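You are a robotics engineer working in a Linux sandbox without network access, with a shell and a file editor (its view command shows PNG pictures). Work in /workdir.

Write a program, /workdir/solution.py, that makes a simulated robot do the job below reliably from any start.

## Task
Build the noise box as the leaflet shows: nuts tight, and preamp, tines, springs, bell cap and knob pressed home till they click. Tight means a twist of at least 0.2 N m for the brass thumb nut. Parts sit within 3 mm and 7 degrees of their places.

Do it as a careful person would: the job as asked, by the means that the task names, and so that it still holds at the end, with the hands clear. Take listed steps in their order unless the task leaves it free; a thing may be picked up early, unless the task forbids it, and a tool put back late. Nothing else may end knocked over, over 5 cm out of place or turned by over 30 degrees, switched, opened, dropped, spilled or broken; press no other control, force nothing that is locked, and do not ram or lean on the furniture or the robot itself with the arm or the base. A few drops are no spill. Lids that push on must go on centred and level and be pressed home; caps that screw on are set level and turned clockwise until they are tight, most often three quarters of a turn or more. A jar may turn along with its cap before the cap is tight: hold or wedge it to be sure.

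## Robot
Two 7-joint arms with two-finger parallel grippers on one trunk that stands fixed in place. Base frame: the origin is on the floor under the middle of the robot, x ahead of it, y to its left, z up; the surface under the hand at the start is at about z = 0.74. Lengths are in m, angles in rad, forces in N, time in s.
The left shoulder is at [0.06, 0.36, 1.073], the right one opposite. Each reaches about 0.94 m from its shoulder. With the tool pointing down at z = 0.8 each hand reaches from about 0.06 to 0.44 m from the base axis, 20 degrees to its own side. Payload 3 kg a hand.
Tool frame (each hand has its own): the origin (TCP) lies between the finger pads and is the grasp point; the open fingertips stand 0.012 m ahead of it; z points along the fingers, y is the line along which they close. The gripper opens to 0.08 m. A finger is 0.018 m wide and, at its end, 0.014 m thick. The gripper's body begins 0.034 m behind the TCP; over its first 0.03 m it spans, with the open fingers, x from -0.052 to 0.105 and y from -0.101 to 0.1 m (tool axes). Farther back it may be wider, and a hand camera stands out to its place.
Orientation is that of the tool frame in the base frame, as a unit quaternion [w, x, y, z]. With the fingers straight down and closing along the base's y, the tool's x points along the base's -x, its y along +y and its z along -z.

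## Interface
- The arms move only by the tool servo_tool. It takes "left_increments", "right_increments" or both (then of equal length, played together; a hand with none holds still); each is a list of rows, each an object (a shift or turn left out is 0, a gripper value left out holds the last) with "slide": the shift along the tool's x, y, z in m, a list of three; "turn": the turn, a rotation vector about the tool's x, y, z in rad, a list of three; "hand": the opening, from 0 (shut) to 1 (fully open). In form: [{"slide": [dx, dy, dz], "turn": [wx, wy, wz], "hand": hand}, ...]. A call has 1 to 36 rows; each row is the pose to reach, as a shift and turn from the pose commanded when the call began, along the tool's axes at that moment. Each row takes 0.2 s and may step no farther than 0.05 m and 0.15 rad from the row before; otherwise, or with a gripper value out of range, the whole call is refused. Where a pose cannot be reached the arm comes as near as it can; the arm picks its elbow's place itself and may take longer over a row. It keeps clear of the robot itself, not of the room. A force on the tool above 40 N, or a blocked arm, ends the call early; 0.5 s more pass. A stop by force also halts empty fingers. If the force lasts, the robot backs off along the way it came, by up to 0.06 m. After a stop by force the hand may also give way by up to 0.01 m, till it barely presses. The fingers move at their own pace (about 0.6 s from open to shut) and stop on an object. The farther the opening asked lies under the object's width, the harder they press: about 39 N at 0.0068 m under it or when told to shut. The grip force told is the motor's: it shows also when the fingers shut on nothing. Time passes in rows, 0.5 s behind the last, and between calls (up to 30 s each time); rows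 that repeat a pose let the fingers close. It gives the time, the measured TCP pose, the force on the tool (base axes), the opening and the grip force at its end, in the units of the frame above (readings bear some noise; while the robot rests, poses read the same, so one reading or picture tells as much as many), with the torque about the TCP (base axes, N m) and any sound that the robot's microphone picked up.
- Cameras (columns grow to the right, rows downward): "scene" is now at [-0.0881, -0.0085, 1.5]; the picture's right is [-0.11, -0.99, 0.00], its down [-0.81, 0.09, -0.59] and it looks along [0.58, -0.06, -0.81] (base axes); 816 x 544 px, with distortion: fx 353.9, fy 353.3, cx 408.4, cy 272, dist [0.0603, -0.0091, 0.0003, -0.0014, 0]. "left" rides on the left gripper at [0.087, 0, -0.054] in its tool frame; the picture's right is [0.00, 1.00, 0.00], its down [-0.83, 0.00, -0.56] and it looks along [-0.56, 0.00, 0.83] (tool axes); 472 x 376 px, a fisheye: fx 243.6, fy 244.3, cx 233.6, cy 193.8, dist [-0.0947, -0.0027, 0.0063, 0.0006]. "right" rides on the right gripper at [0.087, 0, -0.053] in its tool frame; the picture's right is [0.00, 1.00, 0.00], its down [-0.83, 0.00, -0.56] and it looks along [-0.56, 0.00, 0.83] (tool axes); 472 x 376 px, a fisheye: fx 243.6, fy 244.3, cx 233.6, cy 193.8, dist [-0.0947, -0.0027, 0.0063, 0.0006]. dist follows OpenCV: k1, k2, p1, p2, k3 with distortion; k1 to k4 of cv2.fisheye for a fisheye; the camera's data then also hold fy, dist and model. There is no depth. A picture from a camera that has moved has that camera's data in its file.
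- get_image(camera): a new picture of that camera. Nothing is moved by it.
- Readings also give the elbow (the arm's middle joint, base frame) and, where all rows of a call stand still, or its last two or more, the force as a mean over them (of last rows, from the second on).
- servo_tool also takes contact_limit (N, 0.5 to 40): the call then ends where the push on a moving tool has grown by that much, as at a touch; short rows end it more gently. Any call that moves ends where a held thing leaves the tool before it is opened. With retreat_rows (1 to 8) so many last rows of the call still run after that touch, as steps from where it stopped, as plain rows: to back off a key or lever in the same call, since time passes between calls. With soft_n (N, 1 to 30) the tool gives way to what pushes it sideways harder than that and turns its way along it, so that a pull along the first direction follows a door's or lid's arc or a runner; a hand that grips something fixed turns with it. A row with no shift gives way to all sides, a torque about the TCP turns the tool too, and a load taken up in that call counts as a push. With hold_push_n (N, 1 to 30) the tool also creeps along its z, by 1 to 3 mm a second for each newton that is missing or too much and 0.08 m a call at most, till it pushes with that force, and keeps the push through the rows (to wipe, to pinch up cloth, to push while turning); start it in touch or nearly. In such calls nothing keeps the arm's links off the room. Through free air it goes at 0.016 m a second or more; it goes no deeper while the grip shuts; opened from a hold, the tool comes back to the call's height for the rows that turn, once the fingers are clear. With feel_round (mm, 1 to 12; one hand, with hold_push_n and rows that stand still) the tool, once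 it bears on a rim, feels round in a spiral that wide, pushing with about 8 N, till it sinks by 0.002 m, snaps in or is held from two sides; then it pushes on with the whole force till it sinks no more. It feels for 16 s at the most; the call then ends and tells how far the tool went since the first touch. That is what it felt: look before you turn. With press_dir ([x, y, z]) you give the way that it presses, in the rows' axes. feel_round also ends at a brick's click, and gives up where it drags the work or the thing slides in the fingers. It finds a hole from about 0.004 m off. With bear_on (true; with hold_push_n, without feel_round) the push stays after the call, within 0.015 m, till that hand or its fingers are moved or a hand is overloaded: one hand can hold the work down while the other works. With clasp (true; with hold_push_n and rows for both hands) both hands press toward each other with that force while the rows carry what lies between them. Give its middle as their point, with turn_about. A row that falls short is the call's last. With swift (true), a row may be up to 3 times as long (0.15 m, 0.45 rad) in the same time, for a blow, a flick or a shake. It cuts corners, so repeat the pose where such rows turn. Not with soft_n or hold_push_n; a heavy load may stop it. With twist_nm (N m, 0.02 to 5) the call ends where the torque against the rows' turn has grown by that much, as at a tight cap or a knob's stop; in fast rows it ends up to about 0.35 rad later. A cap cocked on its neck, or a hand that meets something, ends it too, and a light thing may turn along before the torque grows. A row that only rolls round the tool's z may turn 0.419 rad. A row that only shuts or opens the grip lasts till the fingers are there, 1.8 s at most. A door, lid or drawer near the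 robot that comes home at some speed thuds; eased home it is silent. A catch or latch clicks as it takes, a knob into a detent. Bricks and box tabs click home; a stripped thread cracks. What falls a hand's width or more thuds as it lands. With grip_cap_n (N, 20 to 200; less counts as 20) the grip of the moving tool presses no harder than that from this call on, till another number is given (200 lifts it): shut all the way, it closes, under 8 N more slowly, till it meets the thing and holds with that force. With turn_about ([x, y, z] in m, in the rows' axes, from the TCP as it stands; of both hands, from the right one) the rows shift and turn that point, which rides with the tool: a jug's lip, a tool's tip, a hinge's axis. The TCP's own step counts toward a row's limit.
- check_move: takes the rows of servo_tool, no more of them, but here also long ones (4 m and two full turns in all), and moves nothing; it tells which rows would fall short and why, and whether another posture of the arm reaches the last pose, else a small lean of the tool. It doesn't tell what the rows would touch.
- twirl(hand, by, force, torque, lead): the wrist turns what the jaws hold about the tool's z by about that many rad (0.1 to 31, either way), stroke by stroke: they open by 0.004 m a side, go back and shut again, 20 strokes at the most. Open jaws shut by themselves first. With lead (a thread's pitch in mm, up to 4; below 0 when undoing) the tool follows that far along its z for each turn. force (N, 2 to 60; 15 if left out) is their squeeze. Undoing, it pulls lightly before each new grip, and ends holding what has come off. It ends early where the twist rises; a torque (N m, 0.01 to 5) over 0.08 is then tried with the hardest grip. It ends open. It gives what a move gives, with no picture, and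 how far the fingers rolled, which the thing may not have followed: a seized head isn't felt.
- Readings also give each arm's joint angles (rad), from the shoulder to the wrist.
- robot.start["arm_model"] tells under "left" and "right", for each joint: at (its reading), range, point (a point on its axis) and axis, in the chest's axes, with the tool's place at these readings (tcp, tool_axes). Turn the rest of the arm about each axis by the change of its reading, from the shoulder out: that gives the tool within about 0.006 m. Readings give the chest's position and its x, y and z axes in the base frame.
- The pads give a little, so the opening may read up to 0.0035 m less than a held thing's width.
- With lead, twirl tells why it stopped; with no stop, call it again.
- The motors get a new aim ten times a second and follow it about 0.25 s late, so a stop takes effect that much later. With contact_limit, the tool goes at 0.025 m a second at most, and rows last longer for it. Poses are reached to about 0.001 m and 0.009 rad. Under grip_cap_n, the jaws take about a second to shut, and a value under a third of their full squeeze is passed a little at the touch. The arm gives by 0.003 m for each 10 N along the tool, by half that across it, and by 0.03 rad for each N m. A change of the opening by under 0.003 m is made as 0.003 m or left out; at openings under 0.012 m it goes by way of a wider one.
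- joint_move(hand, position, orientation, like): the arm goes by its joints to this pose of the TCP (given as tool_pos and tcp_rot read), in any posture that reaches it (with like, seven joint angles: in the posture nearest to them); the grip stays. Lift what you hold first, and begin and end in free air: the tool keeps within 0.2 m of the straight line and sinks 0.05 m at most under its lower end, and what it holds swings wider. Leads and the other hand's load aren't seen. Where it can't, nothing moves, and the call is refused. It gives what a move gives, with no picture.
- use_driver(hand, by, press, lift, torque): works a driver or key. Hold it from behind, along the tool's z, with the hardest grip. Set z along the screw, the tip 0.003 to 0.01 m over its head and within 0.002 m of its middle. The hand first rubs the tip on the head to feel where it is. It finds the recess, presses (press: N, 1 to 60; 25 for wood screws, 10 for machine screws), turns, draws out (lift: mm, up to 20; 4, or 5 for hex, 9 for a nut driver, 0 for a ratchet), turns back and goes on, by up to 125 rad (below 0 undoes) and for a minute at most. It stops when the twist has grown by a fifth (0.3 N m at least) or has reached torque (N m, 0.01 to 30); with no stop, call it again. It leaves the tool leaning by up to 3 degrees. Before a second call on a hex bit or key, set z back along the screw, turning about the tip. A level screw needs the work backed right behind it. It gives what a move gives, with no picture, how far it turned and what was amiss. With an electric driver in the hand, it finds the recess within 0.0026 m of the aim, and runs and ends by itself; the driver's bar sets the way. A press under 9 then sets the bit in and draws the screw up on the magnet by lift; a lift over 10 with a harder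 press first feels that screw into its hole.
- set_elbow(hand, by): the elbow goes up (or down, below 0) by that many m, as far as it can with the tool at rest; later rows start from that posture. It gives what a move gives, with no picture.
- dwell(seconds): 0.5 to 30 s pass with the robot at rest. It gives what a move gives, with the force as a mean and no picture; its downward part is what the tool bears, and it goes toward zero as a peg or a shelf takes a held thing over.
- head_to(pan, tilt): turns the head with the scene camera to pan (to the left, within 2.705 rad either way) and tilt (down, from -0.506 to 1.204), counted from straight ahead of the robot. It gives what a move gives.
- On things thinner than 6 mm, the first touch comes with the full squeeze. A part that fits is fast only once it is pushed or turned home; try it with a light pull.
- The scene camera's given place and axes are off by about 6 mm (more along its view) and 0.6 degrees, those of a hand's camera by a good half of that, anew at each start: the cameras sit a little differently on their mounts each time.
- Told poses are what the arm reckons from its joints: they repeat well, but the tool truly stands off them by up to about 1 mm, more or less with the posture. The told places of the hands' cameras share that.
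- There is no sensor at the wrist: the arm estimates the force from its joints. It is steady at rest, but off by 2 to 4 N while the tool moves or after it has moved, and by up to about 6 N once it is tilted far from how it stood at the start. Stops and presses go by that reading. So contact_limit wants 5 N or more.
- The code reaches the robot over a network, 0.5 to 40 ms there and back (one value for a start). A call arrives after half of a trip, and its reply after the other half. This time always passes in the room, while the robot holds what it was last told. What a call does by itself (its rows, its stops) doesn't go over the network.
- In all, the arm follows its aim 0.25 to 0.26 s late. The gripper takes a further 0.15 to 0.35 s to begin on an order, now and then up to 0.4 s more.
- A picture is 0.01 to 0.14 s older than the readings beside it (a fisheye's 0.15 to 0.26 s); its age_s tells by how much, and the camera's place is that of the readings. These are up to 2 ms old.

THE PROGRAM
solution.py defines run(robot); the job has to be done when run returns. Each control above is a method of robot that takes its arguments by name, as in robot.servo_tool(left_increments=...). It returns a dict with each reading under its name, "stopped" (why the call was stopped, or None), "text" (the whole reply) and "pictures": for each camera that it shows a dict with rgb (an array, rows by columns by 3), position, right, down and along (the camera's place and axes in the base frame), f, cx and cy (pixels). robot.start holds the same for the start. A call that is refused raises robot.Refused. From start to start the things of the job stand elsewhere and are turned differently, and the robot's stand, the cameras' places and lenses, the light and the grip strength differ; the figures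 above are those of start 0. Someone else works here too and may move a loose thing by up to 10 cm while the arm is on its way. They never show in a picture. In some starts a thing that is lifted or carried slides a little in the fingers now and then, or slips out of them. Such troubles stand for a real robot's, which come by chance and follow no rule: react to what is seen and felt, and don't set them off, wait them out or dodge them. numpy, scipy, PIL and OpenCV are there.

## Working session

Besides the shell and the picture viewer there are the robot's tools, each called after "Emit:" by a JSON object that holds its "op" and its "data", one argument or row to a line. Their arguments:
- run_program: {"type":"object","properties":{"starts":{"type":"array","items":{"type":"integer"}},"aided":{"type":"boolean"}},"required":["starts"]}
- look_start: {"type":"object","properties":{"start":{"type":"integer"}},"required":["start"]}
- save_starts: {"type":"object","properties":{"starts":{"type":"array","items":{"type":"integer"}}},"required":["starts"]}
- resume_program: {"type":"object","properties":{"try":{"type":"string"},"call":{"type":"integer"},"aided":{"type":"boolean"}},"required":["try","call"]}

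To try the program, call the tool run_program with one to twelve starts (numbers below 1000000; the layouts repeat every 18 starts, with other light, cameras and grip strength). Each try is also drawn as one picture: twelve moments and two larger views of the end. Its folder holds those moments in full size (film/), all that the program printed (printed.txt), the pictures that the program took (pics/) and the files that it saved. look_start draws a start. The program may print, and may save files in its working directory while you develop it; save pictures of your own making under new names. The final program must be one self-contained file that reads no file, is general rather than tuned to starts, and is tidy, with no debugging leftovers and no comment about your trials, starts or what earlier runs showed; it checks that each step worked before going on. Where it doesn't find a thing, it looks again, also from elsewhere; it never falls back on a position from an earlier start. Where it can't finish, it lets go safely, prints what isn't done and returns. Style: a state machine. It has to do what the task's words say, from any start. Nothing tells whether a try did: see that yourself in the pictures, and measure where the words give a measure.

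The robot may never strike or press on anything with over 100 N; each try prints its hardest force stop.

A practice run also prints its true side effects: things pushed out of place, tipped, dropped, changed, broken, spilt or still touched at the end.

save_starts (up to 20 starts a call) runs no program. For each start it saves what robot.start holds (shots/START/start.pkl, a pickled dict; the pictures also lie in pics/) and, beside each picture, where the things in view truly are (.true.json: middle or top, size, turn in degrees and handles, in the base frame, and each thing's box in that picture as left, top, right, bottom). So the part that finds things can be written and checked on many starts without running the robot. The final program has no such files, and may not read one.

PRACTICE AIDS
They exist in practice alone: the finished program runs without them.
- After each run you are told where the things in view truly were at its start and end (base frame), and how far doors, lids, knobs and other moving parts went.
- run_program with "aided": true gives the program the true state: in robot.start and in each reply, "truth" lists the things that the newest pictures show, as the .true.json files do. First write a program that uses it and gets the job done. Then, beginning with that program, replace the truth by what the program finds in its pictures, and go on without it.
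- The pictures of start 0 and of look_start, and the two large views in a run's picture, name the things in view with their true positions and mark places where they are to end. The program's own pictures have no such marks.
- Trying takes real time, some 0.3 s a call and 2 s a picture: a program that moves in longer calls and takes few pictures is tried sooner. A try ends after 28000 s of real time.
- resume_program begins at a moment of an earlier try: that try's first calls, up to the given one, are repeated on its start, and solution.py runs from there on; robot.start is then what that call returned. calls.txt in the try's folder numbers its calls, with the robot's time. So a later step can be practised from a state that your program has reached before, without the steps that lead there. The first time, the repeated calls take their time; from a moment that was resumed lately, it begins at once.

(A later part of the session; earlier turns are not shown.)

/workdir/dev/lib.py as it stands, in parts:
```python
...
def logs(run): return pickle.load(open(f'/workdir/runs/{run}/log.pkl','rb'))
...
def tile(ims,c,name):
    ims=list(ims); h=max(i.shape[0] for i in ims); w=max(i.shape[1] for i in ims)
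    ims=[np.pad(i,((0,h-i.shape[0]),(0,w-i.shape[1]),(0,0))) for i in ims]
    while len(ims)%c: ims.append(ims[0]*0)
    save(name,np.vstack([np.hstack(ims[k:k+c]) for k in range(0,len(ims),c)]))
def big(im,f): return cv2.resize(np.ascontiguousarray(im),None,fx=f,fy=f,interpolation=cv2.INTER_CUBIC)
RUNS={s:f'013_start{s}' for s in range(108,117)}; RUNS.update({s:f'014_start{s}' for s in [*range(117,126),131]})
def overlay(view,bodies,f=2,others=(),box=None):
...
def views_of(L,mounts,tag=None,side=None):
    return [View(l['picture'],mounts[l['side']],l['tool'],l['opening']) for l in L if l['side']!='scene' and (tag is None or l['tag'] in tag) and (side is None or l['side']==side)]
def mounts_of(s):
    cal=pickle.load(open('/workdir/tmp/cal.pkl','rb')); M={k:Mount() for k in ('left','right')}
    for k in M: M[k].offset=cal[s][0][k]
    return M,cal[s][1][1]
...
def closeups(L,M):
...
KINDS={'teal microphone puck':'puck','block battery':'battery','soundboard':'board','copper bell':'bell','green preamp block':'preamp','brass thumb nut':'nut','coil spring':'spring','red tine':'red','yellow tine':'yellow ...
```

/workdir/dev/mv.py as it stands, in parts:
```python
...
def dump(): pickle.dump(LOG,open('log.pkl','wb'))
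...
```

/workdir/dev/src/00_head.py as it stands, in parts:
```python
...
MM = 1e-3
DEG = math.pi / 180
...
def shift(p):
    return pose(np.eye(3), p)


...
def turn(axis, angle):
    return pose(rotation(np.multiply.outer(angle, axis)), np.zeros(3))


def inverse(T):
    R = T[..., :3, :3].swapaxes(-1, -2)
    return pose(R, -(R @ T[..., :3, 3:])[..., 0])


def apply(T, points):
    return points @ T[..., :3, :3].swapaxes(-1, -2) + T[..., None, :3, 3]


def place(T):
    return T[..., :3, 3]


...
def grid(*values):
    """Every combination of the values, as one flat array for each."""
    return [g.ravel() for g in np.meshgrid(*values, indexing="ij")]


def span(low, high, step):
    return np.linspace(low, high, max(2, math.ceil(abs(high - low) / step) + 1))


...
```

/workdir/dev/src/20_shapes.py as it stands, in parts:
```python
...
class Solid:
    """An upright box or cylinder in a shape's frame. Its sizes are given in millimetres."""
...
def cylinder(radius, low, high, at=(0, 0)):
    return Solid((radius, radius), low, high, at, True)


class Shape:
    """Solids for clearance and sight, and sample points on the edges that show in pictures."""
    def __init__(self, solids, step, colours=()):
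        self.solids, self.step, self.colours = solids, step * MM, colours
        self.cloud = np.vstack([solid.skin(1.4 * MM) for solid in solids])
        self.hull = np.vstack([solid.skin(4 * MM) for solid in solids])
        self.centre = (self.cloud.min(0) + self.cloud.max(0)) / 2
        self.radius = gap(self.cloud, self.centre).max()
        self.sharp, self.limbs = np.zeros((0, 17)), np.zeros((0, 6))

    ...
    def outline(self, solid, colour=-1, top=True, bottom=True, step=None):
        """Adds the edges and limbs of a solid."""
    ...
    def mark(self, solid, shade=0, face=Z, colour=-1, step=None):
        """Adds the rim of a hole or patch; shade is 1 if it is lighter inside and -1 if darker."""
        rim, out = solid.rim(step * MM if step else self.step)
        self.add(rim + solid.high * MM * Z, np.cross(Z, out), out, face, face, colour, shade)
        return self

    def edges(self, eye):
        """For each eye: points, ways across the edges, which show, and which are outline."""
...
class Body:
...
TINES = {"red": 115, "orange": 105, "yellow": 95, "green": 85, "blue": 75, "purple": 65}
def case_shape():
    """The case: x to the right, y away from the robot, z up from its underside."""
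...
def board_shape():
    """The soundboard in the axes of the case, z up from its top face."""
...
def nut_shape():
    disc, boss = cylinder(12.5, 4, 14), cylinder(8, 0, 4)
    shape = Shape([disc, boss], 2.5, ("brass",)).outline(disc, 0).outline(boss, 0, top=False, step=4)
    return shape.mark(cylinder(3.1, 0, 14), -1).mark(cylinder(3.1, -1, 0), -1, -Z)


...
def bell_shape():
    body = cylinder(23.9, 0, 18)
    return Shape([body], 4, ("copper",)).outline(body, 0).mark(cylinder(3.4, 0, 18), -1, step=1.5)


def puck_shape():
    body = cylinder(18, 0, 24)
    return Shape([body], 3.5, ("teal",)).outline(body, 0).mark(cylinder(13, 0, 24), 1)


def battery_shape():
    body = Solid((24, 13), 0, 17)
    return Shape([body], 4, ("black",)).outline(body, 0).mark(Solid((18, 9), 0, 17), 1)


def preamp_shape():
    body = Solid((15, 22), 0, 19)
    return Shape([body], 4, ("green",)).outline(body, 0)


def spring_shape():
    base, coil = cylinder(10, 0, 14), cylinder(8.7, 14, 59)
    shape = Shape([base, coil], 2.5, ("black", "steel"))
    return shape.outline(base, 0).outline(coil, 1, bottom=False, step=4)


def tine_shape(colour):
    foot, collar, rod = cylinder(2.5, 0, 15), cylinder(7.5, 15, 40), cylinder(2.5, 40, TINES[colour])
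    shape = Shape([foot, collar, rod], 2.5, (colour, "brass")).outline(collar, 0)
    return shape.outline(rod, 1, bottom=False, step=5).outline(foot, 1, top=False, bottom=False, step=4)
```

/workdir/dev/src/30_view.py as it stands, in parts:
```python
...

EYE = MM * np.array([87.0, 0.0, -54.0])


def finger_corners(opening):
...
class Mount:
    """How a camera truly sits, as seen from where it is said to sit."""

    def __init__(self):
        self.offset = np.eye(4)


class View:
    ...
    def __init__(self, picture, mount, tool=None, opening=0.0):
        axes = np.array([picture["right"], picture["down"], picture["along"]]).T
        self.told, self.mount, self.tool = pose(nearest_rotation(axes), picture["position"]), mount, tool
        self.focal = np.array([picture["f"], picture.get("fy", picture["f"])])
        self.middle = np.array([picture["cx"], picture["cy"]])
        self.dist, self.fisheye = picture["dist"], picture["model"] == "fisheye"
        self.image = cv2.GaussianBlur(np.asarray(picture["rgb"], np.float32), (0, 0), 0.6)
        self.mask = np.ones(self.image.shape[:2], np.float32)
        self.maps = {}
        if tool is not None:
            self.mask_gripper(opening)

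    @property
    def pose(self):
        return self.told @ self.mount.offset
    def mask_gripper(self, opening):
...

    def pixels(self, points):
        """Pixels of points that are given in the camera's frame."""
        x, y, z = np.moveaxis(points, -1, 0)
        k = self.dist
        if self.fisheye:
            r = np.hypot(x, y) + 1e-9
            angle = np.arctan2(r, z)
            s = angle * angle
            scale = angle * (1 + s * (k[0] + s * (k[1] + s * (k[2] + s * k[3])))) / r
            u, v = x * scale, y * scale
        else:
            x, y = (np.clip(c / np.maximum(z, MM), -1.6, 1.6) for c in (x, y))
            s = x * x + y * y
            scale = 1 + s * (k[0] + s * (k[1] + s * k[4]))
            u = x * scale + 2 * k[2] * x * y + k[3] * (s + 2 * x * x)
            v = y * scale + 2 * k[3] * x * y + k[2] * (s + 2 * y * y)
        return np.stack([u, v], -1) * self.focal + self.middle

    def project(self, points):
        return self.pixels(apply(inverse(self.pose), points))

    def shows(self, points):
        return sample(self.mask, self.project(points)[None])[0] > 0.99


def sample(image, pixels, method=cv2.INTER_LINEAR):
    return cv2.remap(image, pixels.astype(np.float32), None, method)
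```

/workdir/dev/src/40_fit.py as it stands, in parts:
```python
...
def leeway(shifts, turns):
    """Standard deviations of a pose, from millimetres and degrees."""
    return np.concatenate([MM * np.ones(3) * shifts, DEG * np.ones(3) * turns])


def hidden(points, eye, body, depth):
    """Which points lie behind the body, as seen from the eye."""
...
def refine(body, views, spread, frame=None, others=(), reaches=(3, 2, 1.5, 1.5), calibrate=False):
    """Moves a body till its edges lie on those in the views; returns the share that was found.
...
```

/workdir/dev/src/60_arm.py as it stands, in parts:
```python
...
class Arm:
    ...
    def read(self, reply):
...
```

View /workdir/tmp/a.png

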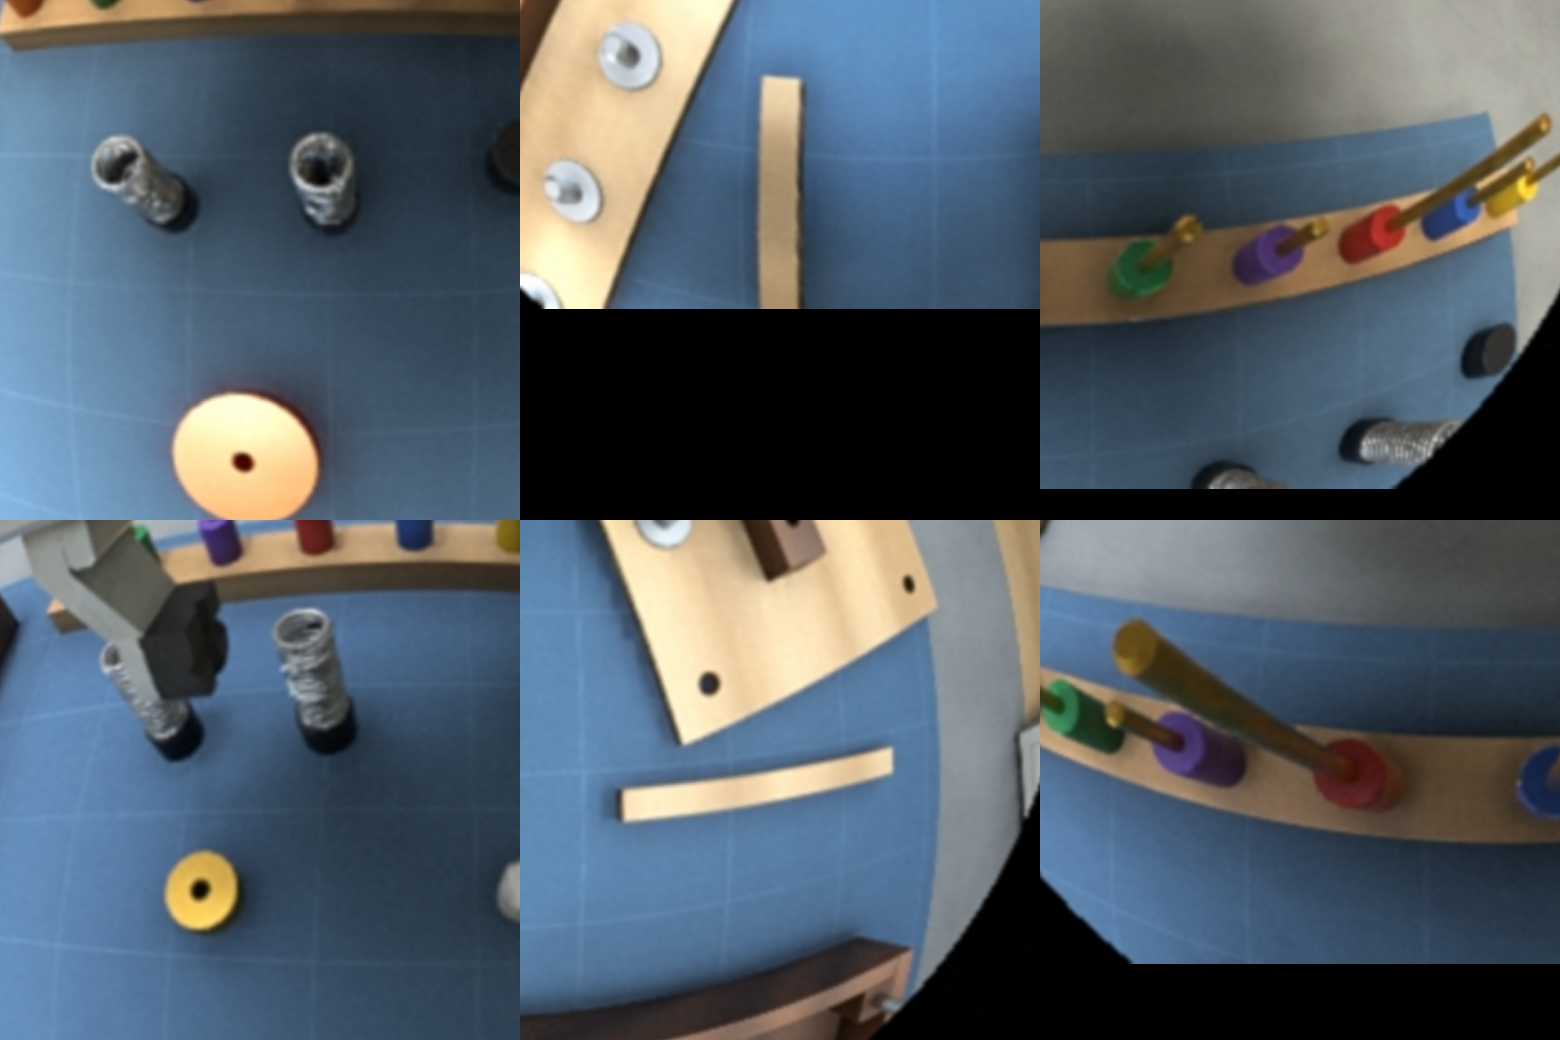

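```bash
cd /workdir/dev && python3 - <<'E'
s=open('src/30_view.py').read()
s=s.replace('''    def __init__(self):
        self.offset = np.eye(4)
''','''    def __init__(self):
        self.offset, self.gain = np.eye(4), np.ones(3, np.float32)
''').replace('"""How a camera truly sits, as seen from where it is said to sit."""','"""How a camera truly sits, as seen from where it is said to sit, and its colour gains."""')
s=s.replace('''            self.mask_gripper(opening)

''','''            self.mask_gripper(opening)
        self.balance()

''')
s=s.replace('''    def pixels(self, points):''','''    def balance(self):
        """Evens out light and colour cast by the blue of the mat."""
        red, green, blue = np.moveaxis(self.image, -1, 0)
        on_mat = (self.mask > 0) & (blue > 1.35 * red) & (blue > 1.12 * green) & (blue > 45)
        if on_mat.mean() > 0.02:
            self.mount.gain = MAT_BLUE / np.median(self.image[on_mat], 0)
        self.image *= self.mount.gain

    def pixels(self, points):''')
s=s.replace('''EYE = MM * np.array([87.0, 0.0, -54.0])
''','''EYE = MM * np.array([87.0, 0.0, -54.0])
MAT_BLUE = np.array([80, 110, 143], np.float32)
''')
open('src/30_view.py','w').write(s)
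s=open('src/20_shapes.py').read()
s=s.replace('''    return Shape([body], 3.5, ("teal",)).outline(body, 0).mark(cylinder(13, 0, 24), 1)''','''    shape = Shape([body], 3.5, ("teal",)).outline(body, 0)
    return shape.mark(cylinder(14.8, 0, 24), step=5).mark(cylinder(9.3, 0, 24), 1)''')
s=s.replace('''    return Shape([body], 4, ("black",)).outline(body, 0).mark(Solid((18, 9), 0, 17), 1)''','''    return Shape([body], 4, ("black", "yellow")).outline(body, 0).mark(Solid((21.5, 7.3), 0, 17), 1, colour=1)''')
s=s.replace("body = Solid((24, 13), 0, 17)","body = Solid((23.8, 13), 0, 17)")
open('src/20_shapes.py','w').write(s)
E
cat > t_col.py <<'E'
from lib import *
from collections import defaultdict
S=dict(puck=puck_shape(),battery=battery_shape(),bell=bell_shape(),preamp=preamp_shape(),nut=nut_shape(),spring=spring_shape(),board=board_shape(),**{c:tine_shape(c) for c in TINES})
acc=defaultdict(list); CASE=case_shape()
def grab(name,b,V,others=()):
    for v in V:
        p,a,sh,o=(x[0] for x in b.shape.edges(apply(inverse(b.pose),place(v.pose)[None])))
        w=apply(b.pose,p-1.8*MM*a); ok=sh&(o|(b.shape.shades!=0))&v.shows(w)
        for bl in (b,*others): ok[ok]=~hidden(apply(b.pose,p[ok]),place(v.pose),bl,0.3*MM)
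        c=sample(v.image,v.project(w)[None])[0]
        for k,col in enumerate(b.shape.colours): acc[name+':'+col].append(c[ok&(b.shape.paints==k)])
for s in RUNS:
    L=logs(RUNS[s]); M,C=mounts_of(s)
    for t,V in closeups(L,M):
        k=KINDS[t['name']]
        if k=='red':
            bs=[Body(S[c],shift(np.array(t['centre'])*[1,1,0]+[0,0.04*(3-i),0.752])) for i,c in enumerate(('orange','green','purple','red','blue','yellow'))]
            for b,c in zip(bs,('orange','green','purple','red','blue','yellow')):
                for v in V:
                    if refine(b,[v],leeway(1.5,.3),others=bs)>0.3: grab('tine',b,[v],bs)
        if k in TINES or t['tilt']>1: continue
        for v in V:
            b=Body(S[k],shift(t['centre'])@turn(Z,t['yaw']*DEG)@shift(-S[k].centre)); refine(b,[v],leeway([3,3,.3],.5),reaches=(4,3,2,1.5)); grab(k,b,[v])
    V=views_of(L,M,('survey','calib')); grab('case',Body(CASE,C),V)
    for n,(x,y) in dict(mat=((-.1,.18),(-.15,-.09)),cloth=((-.5,.5),(.13,.16)),table=((.3,.5),(.22,.27)),rack=((.16,.38),(.054,.057))).items():
        xx,yy=grid(span(*x,.01),span(*y,.01)); P=apply(C,np.stack([xx,yy,0*xx+0.018*(n=='rack')],1))
        for v in V: acc[n].append(sample(v.image,v.project(P)[None])[0][v.shows(P)])
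acc={k:np.vstack(a) for k,a in acc.items()}; pickle.dump(acc,open('../tmp/col.pkl','wb'))
for k,a in acc.items():
    h=cv2.cvtColor(a[None].astype(np.float32),cv2.COLOR_RGB2HSV)[0]; h[:,0]=(h[:,0]+40)%360-40
    p=np.percentile(h,[4,20,50,80,96],axis=0); print(k.ljust(16),len(a),'H',p[:,0].round().astype(int),'S',(p[:,1]*100).round().astype(int),'V',p[:,2].round().astype(int))
E
python3 t_col.py
```

```text
spring:black     2084 H [194 206 210 213 219] S [ 6 15 28 52 70] V [ 23  29  49  84 122]
spring:steel     2218 H [ 54 190 208 212 218] S [ 2  5 11 20 39] V [ 66  92 122 165 217]
tine:orange      1276 H [19 21 23 25 29] S [49 58 66 73 80] V [ 84 108 137 203 255]
tine:brass       5707 H [19 35 40 44 59] S [27 47 58 67 78] V [ 57  72  94 152 236]
tine:green       1297 H [ 53  84 112 132 146] S [31 37 42 47 56] V [ 51  66  81 132 164]
tine:purple      1332 H [-26  35 266 280 305] S [24 31 40 46 56] V [ 55  66  83 119 168]
tine:red         1405 H [ 1  4  8 12 17] S [52 60 66 71 75] V [ 71  90 120 146 167]
tine:blue        1401 H [ 16 224 228 236 267] S [13 28 41 54 65] V [ 65  84 109 141 166]
tine:yellow      1082 H [40 42 44 46 48] S [52 63 68 72 76] V [115 140 166 213 241]
bell:copper      1194 H [-7 17 20 21 24] S [21 46 62 67 71] V [ 36  63 135 194 285]
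nut:brass        4288 H [ 36  39  41  51 207] S [ 6 37 56 61 67] V [ 49  81 154 203 297]
preamp:green     1142 H [135 144 150 161 180] S [31 44 54 63 71] V [ 46  63 126 158 177]
battery:black    1320 H [ 42 213 218 228 245] S [ 6 12 19 47 59] V [ 29  38  62  91 136]
battery:yellow   900 H [40 44 51 54 73] S [ 3 26 53 66 71] V [144 172 184 200 231]
puck:teal        1104 H [174 181 185 191 197] S [25 37 49 63 73] V [ 50  75 128 151 167]
case:walnut      17371 H [-13  11  18  22 253] S [ 8 15 26 34 42] V [ 45  86 119 146 179]
mat              55637 H [208 210 211 212 213] S [39 43 45 46 48] V [ 85 122 146 165 207]
cloth            71866 H [ 23  56 199 211 232] S [ 1  3  5  7 34] V [ 89 121 147 168 195]
table            17152 H [31 33 35 36 37] S [36 39 42 46 50] V [142 164 189 208 229]
rack             9703 H [14 27 30 32 40] S [24 36 42 46 55] V [ 89 127 158 178 196]
board:wood       690 H [29 31 32 36 71] S [ 6 22 30 35 40] V [143 168 190 215 239]
board:walnut     640 H [15 20 23 26 29] S [17 32 44 54 62] V [ 44  58 100 126 155]
```

```bash
cd /workdir/dev && python3 - <<'E'
from lib import *
ims=[]
for s in (113,125):
    L=logs(RUNS[s]); M,C=mounts_of(s); V=views_of(L,M,('calib',))
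    ims+=[overlay(V[k],[],1.5) for k in (3,6)]
tile(ims,2,'a.png')
E
```

```text
(no output)
```

View /workdir/tmp/a.png

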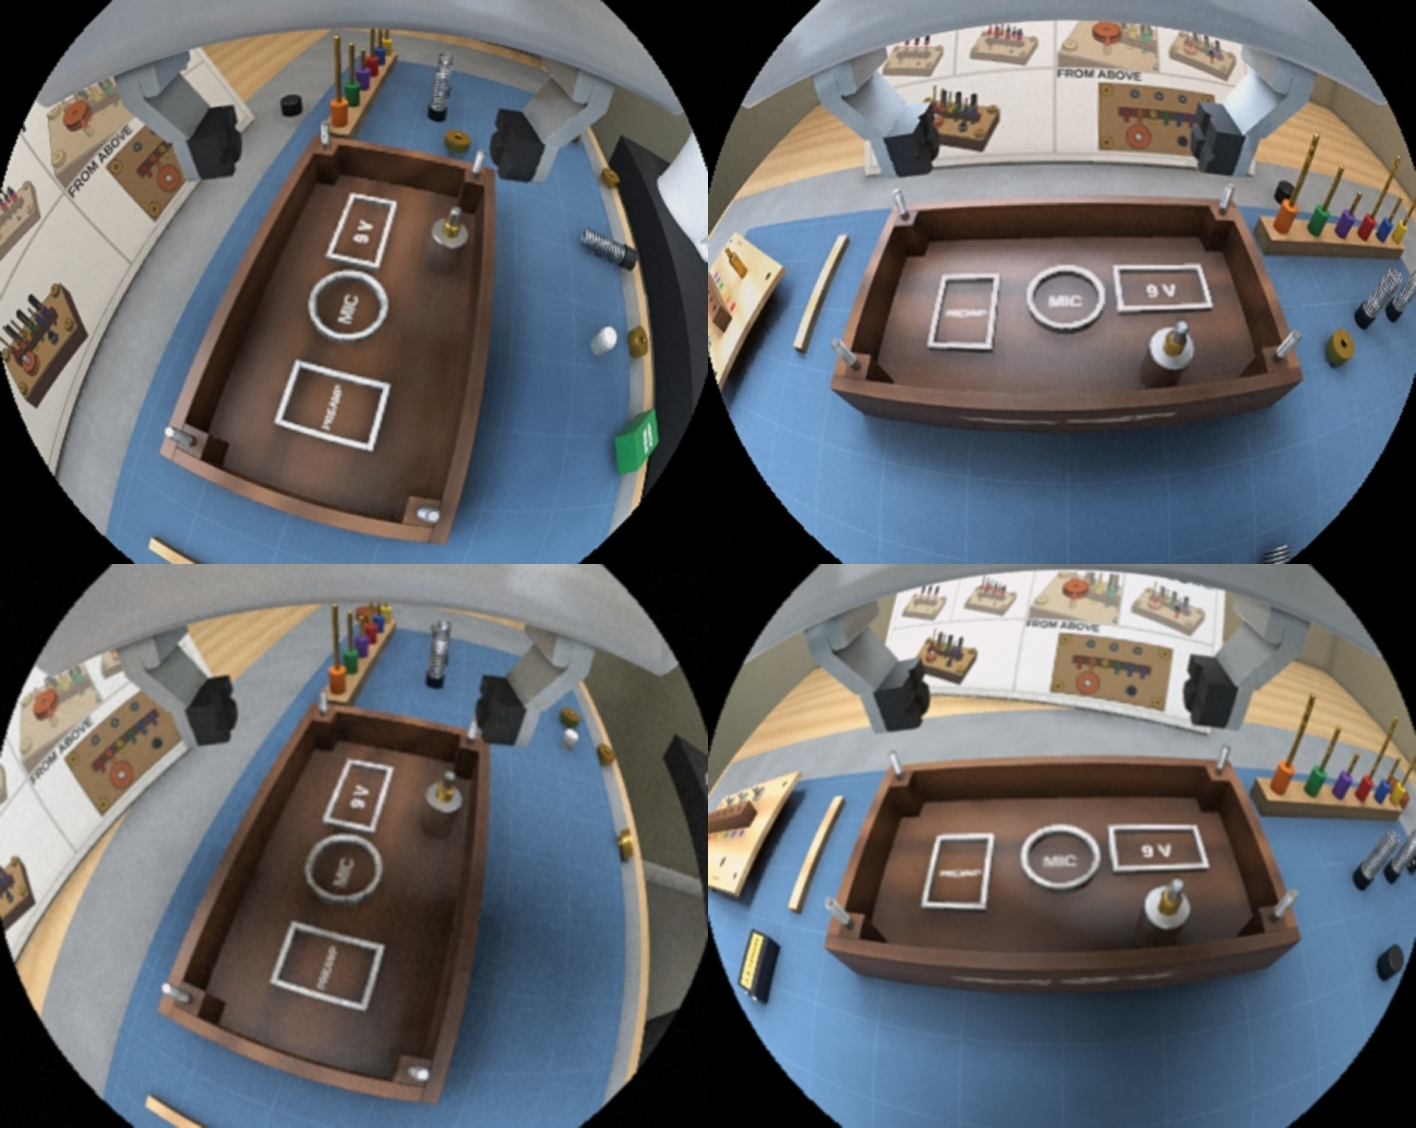

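```bash
cd /workdir/dev && cat > t_leaf.py <<'E'
from lib import *
from scipy.optimize import minimize
s=131; L=logs(RUNS[s]); M,C=mounts_of(s); V=views_of(L,M,('calib',)); V=[V[3],V[6]]+views_of(L,M,('leaflet',))+views_of(L,M,('survey',))[1:2]
yy,xx=np.mgrid[0.37:-0.03:-0.001,-0.25:0.25:0.001]
def rect(x,v):
    T=C@shift([-0.008,0.177+x[0],-0.009])@turn(Z,-1.6*DEG+x[1])@turn(X,73*DEG+x[2]); px=v.project(apply(T,np.dstack([xx,yy,0*xx]).reshape(-1,3))).reshape(*xx.shape,2)
    return sample(v.image,px),sample(v.mask,px)*(abs(xx)<.2)*(yy>.02)*(yy<.3)
def cost(x):
    R=[rect(x,v) for v in V]; c=0
    F=[(lambda g:g/cv2.GaussianBlur(g,(0,0),25))(cv2.GaussianBlur(i[...,2],(0,0),3)+20) for i,m in R]
    for a in range(4):
        for b in range(a): w=R[a][1]*R[b][1]; c+=(w*(F[a]-F[b])**2).sum()/(w.sum()+500)
    return c
r=minimize(cost,[0.01,0,0],method='Nelder-Mead',options=dict(initial_simplex=[[0.01,0,0],[.02,0,0],[0.01,.02,0],[0.01,0,.04]],maxfev=90)); print(r.x[0],r.x[1:]/DEG)
ims=[]
for v in V:
    im=np.clip(rect(r.x,v)[0]*.8,0,255).astype(np.uint8).copy()
    for x in range(0,500,50):
        for y in range(20,400,50): cv2.circle(im,(x,y),2,(255,0,0),-1)
    ims.append(big(im,1.4))
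tile(ims,2,'a.png')
E
python3 t_leaf.py
```

```text
0.018974280568765513 [-0.193 -0.749]
```

View /workdir/tmp/a.png

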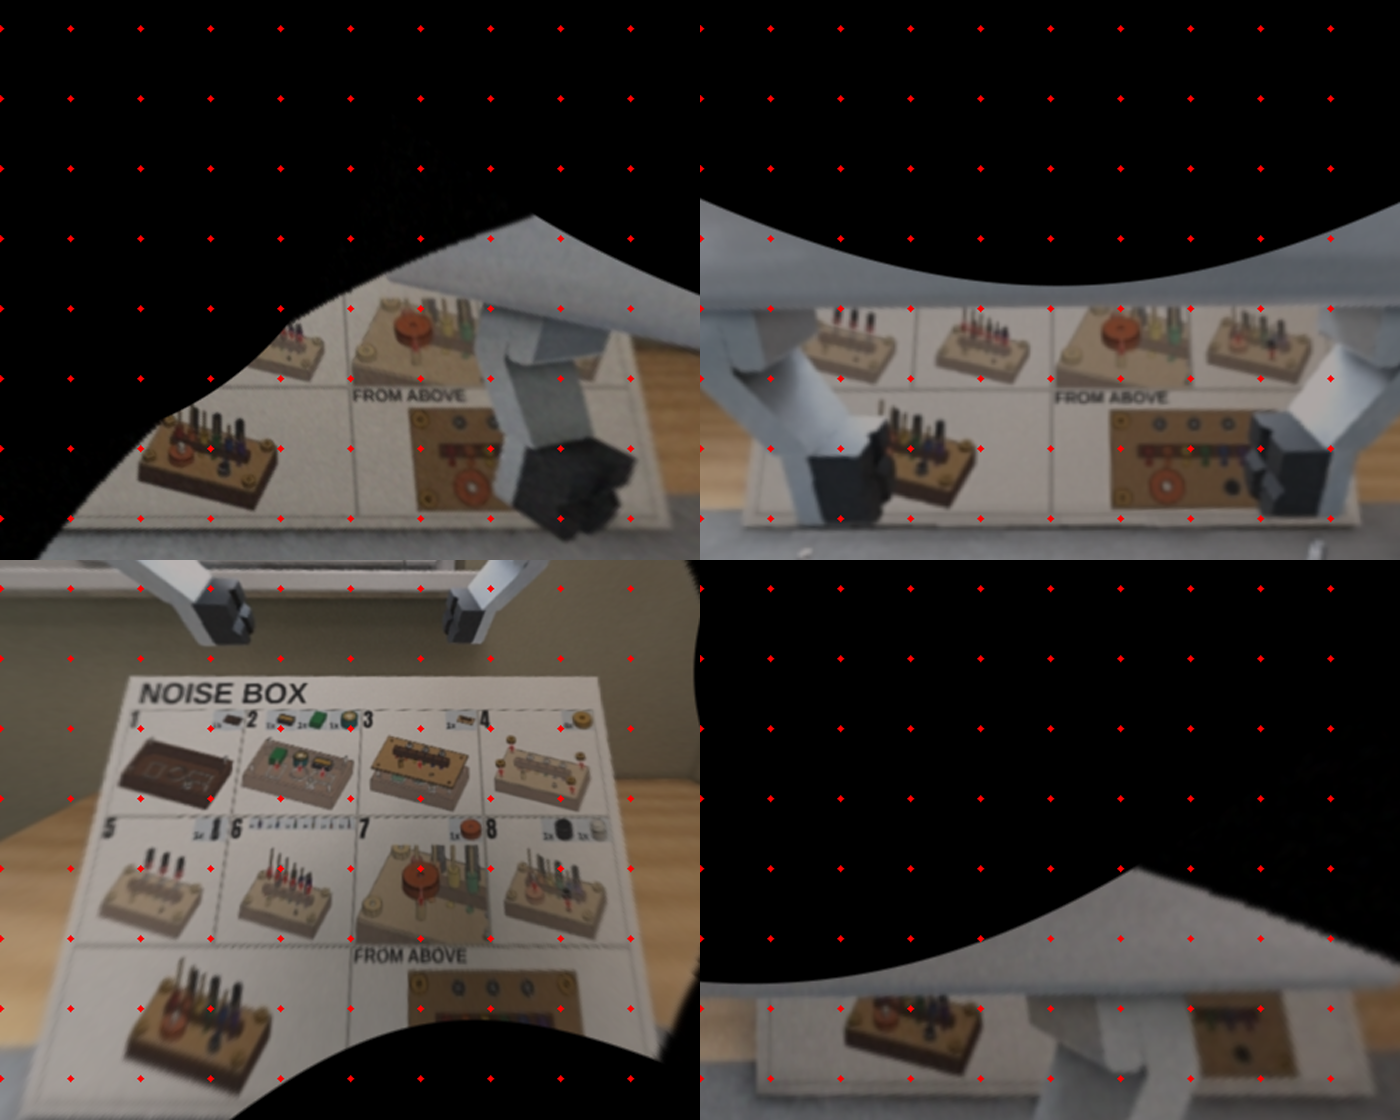

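```bash
cd /workdir/dev && python3 - <<'E'
from lib import *
s=131; L=logs(RUNS[s]); M,C=mounts_of(s); V=views_of(L,M,('calib',)); V=[V[3],V[6]]+views_of(L,M,('leaflet',))+views_of(L,M,('survey',))[1:2]
T0=shift([-0.008,0.177+0.019,-0.009])@turn(Z,-1.79*DEG)@turn(X,72.25*DEG)
from scipy.optimize import least_squares
def ray(k,u,v): return V[k].project(apply(C@T0,np.array([[-0.25+u/1400,0.37-v/1400,0]])))[0]
# (view,u,v,sheet point) ; unknown sheet coords: w (half width), h, plan rectangle x0,x1,y0,y1
obs=[(2,130,117,'tl'),(2,597,117,'tr'),(1,44,526,'bl'),(1,661,526,'br'),(0,670,527,'br'),(3,56,533,'bl'),(0,410,409,'p0'),(1,411,409,'p0'),(2,409,410,'p0'),(2,578,410,'p1'),(3,585,440,None),(1,411,508,'p2'),(0,417,510,'p2'),(3,597,516,'p3'),(0,352,387,'m'),(1,352,387,'m'),(2,351,386,'m')]
def res(x):
    dx,dy,yaw,lean,w,h,x0,x1,y0,y1,my,lg=x; T=C@shift([dx,dy,-0.009])@turn(Z,yaw); S=T@turn(X,lean)
    P=dict(tl=(S,[-w,h,0]),tr=(S,[w,h,0]),bl=(T,[-w,-lg,0]),br=(T,[w,-lg,0]),p0=(S,[x0,y1,0]),p1=(S,[x1,y1,0]),p2=(S,[x0,y0,0]),p3=(S,[x1,y0,0]),m=(S,[0,my,0]))
    return np.concatenate([V[k].project(apply(P[n][0],np.array([P[n][1]])))[0]-ray(k,u,v) for k,u,v,n in obs if n])
r=least_squares(res,[0,.19,0,1,.21,.33,.04,.16,.02,.1,.11,0.01],x_scale=.01); print(r.x,r.x[3]/DEG,np.abs(r.fun).max())
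E
```

```text
[-0.007  0.175 -0.029  1.037  0.213  0.308  0.04   0.16   0.018  0.087  0.102 -0.01 ] 59.43312179333267 1.5179804972966053
```

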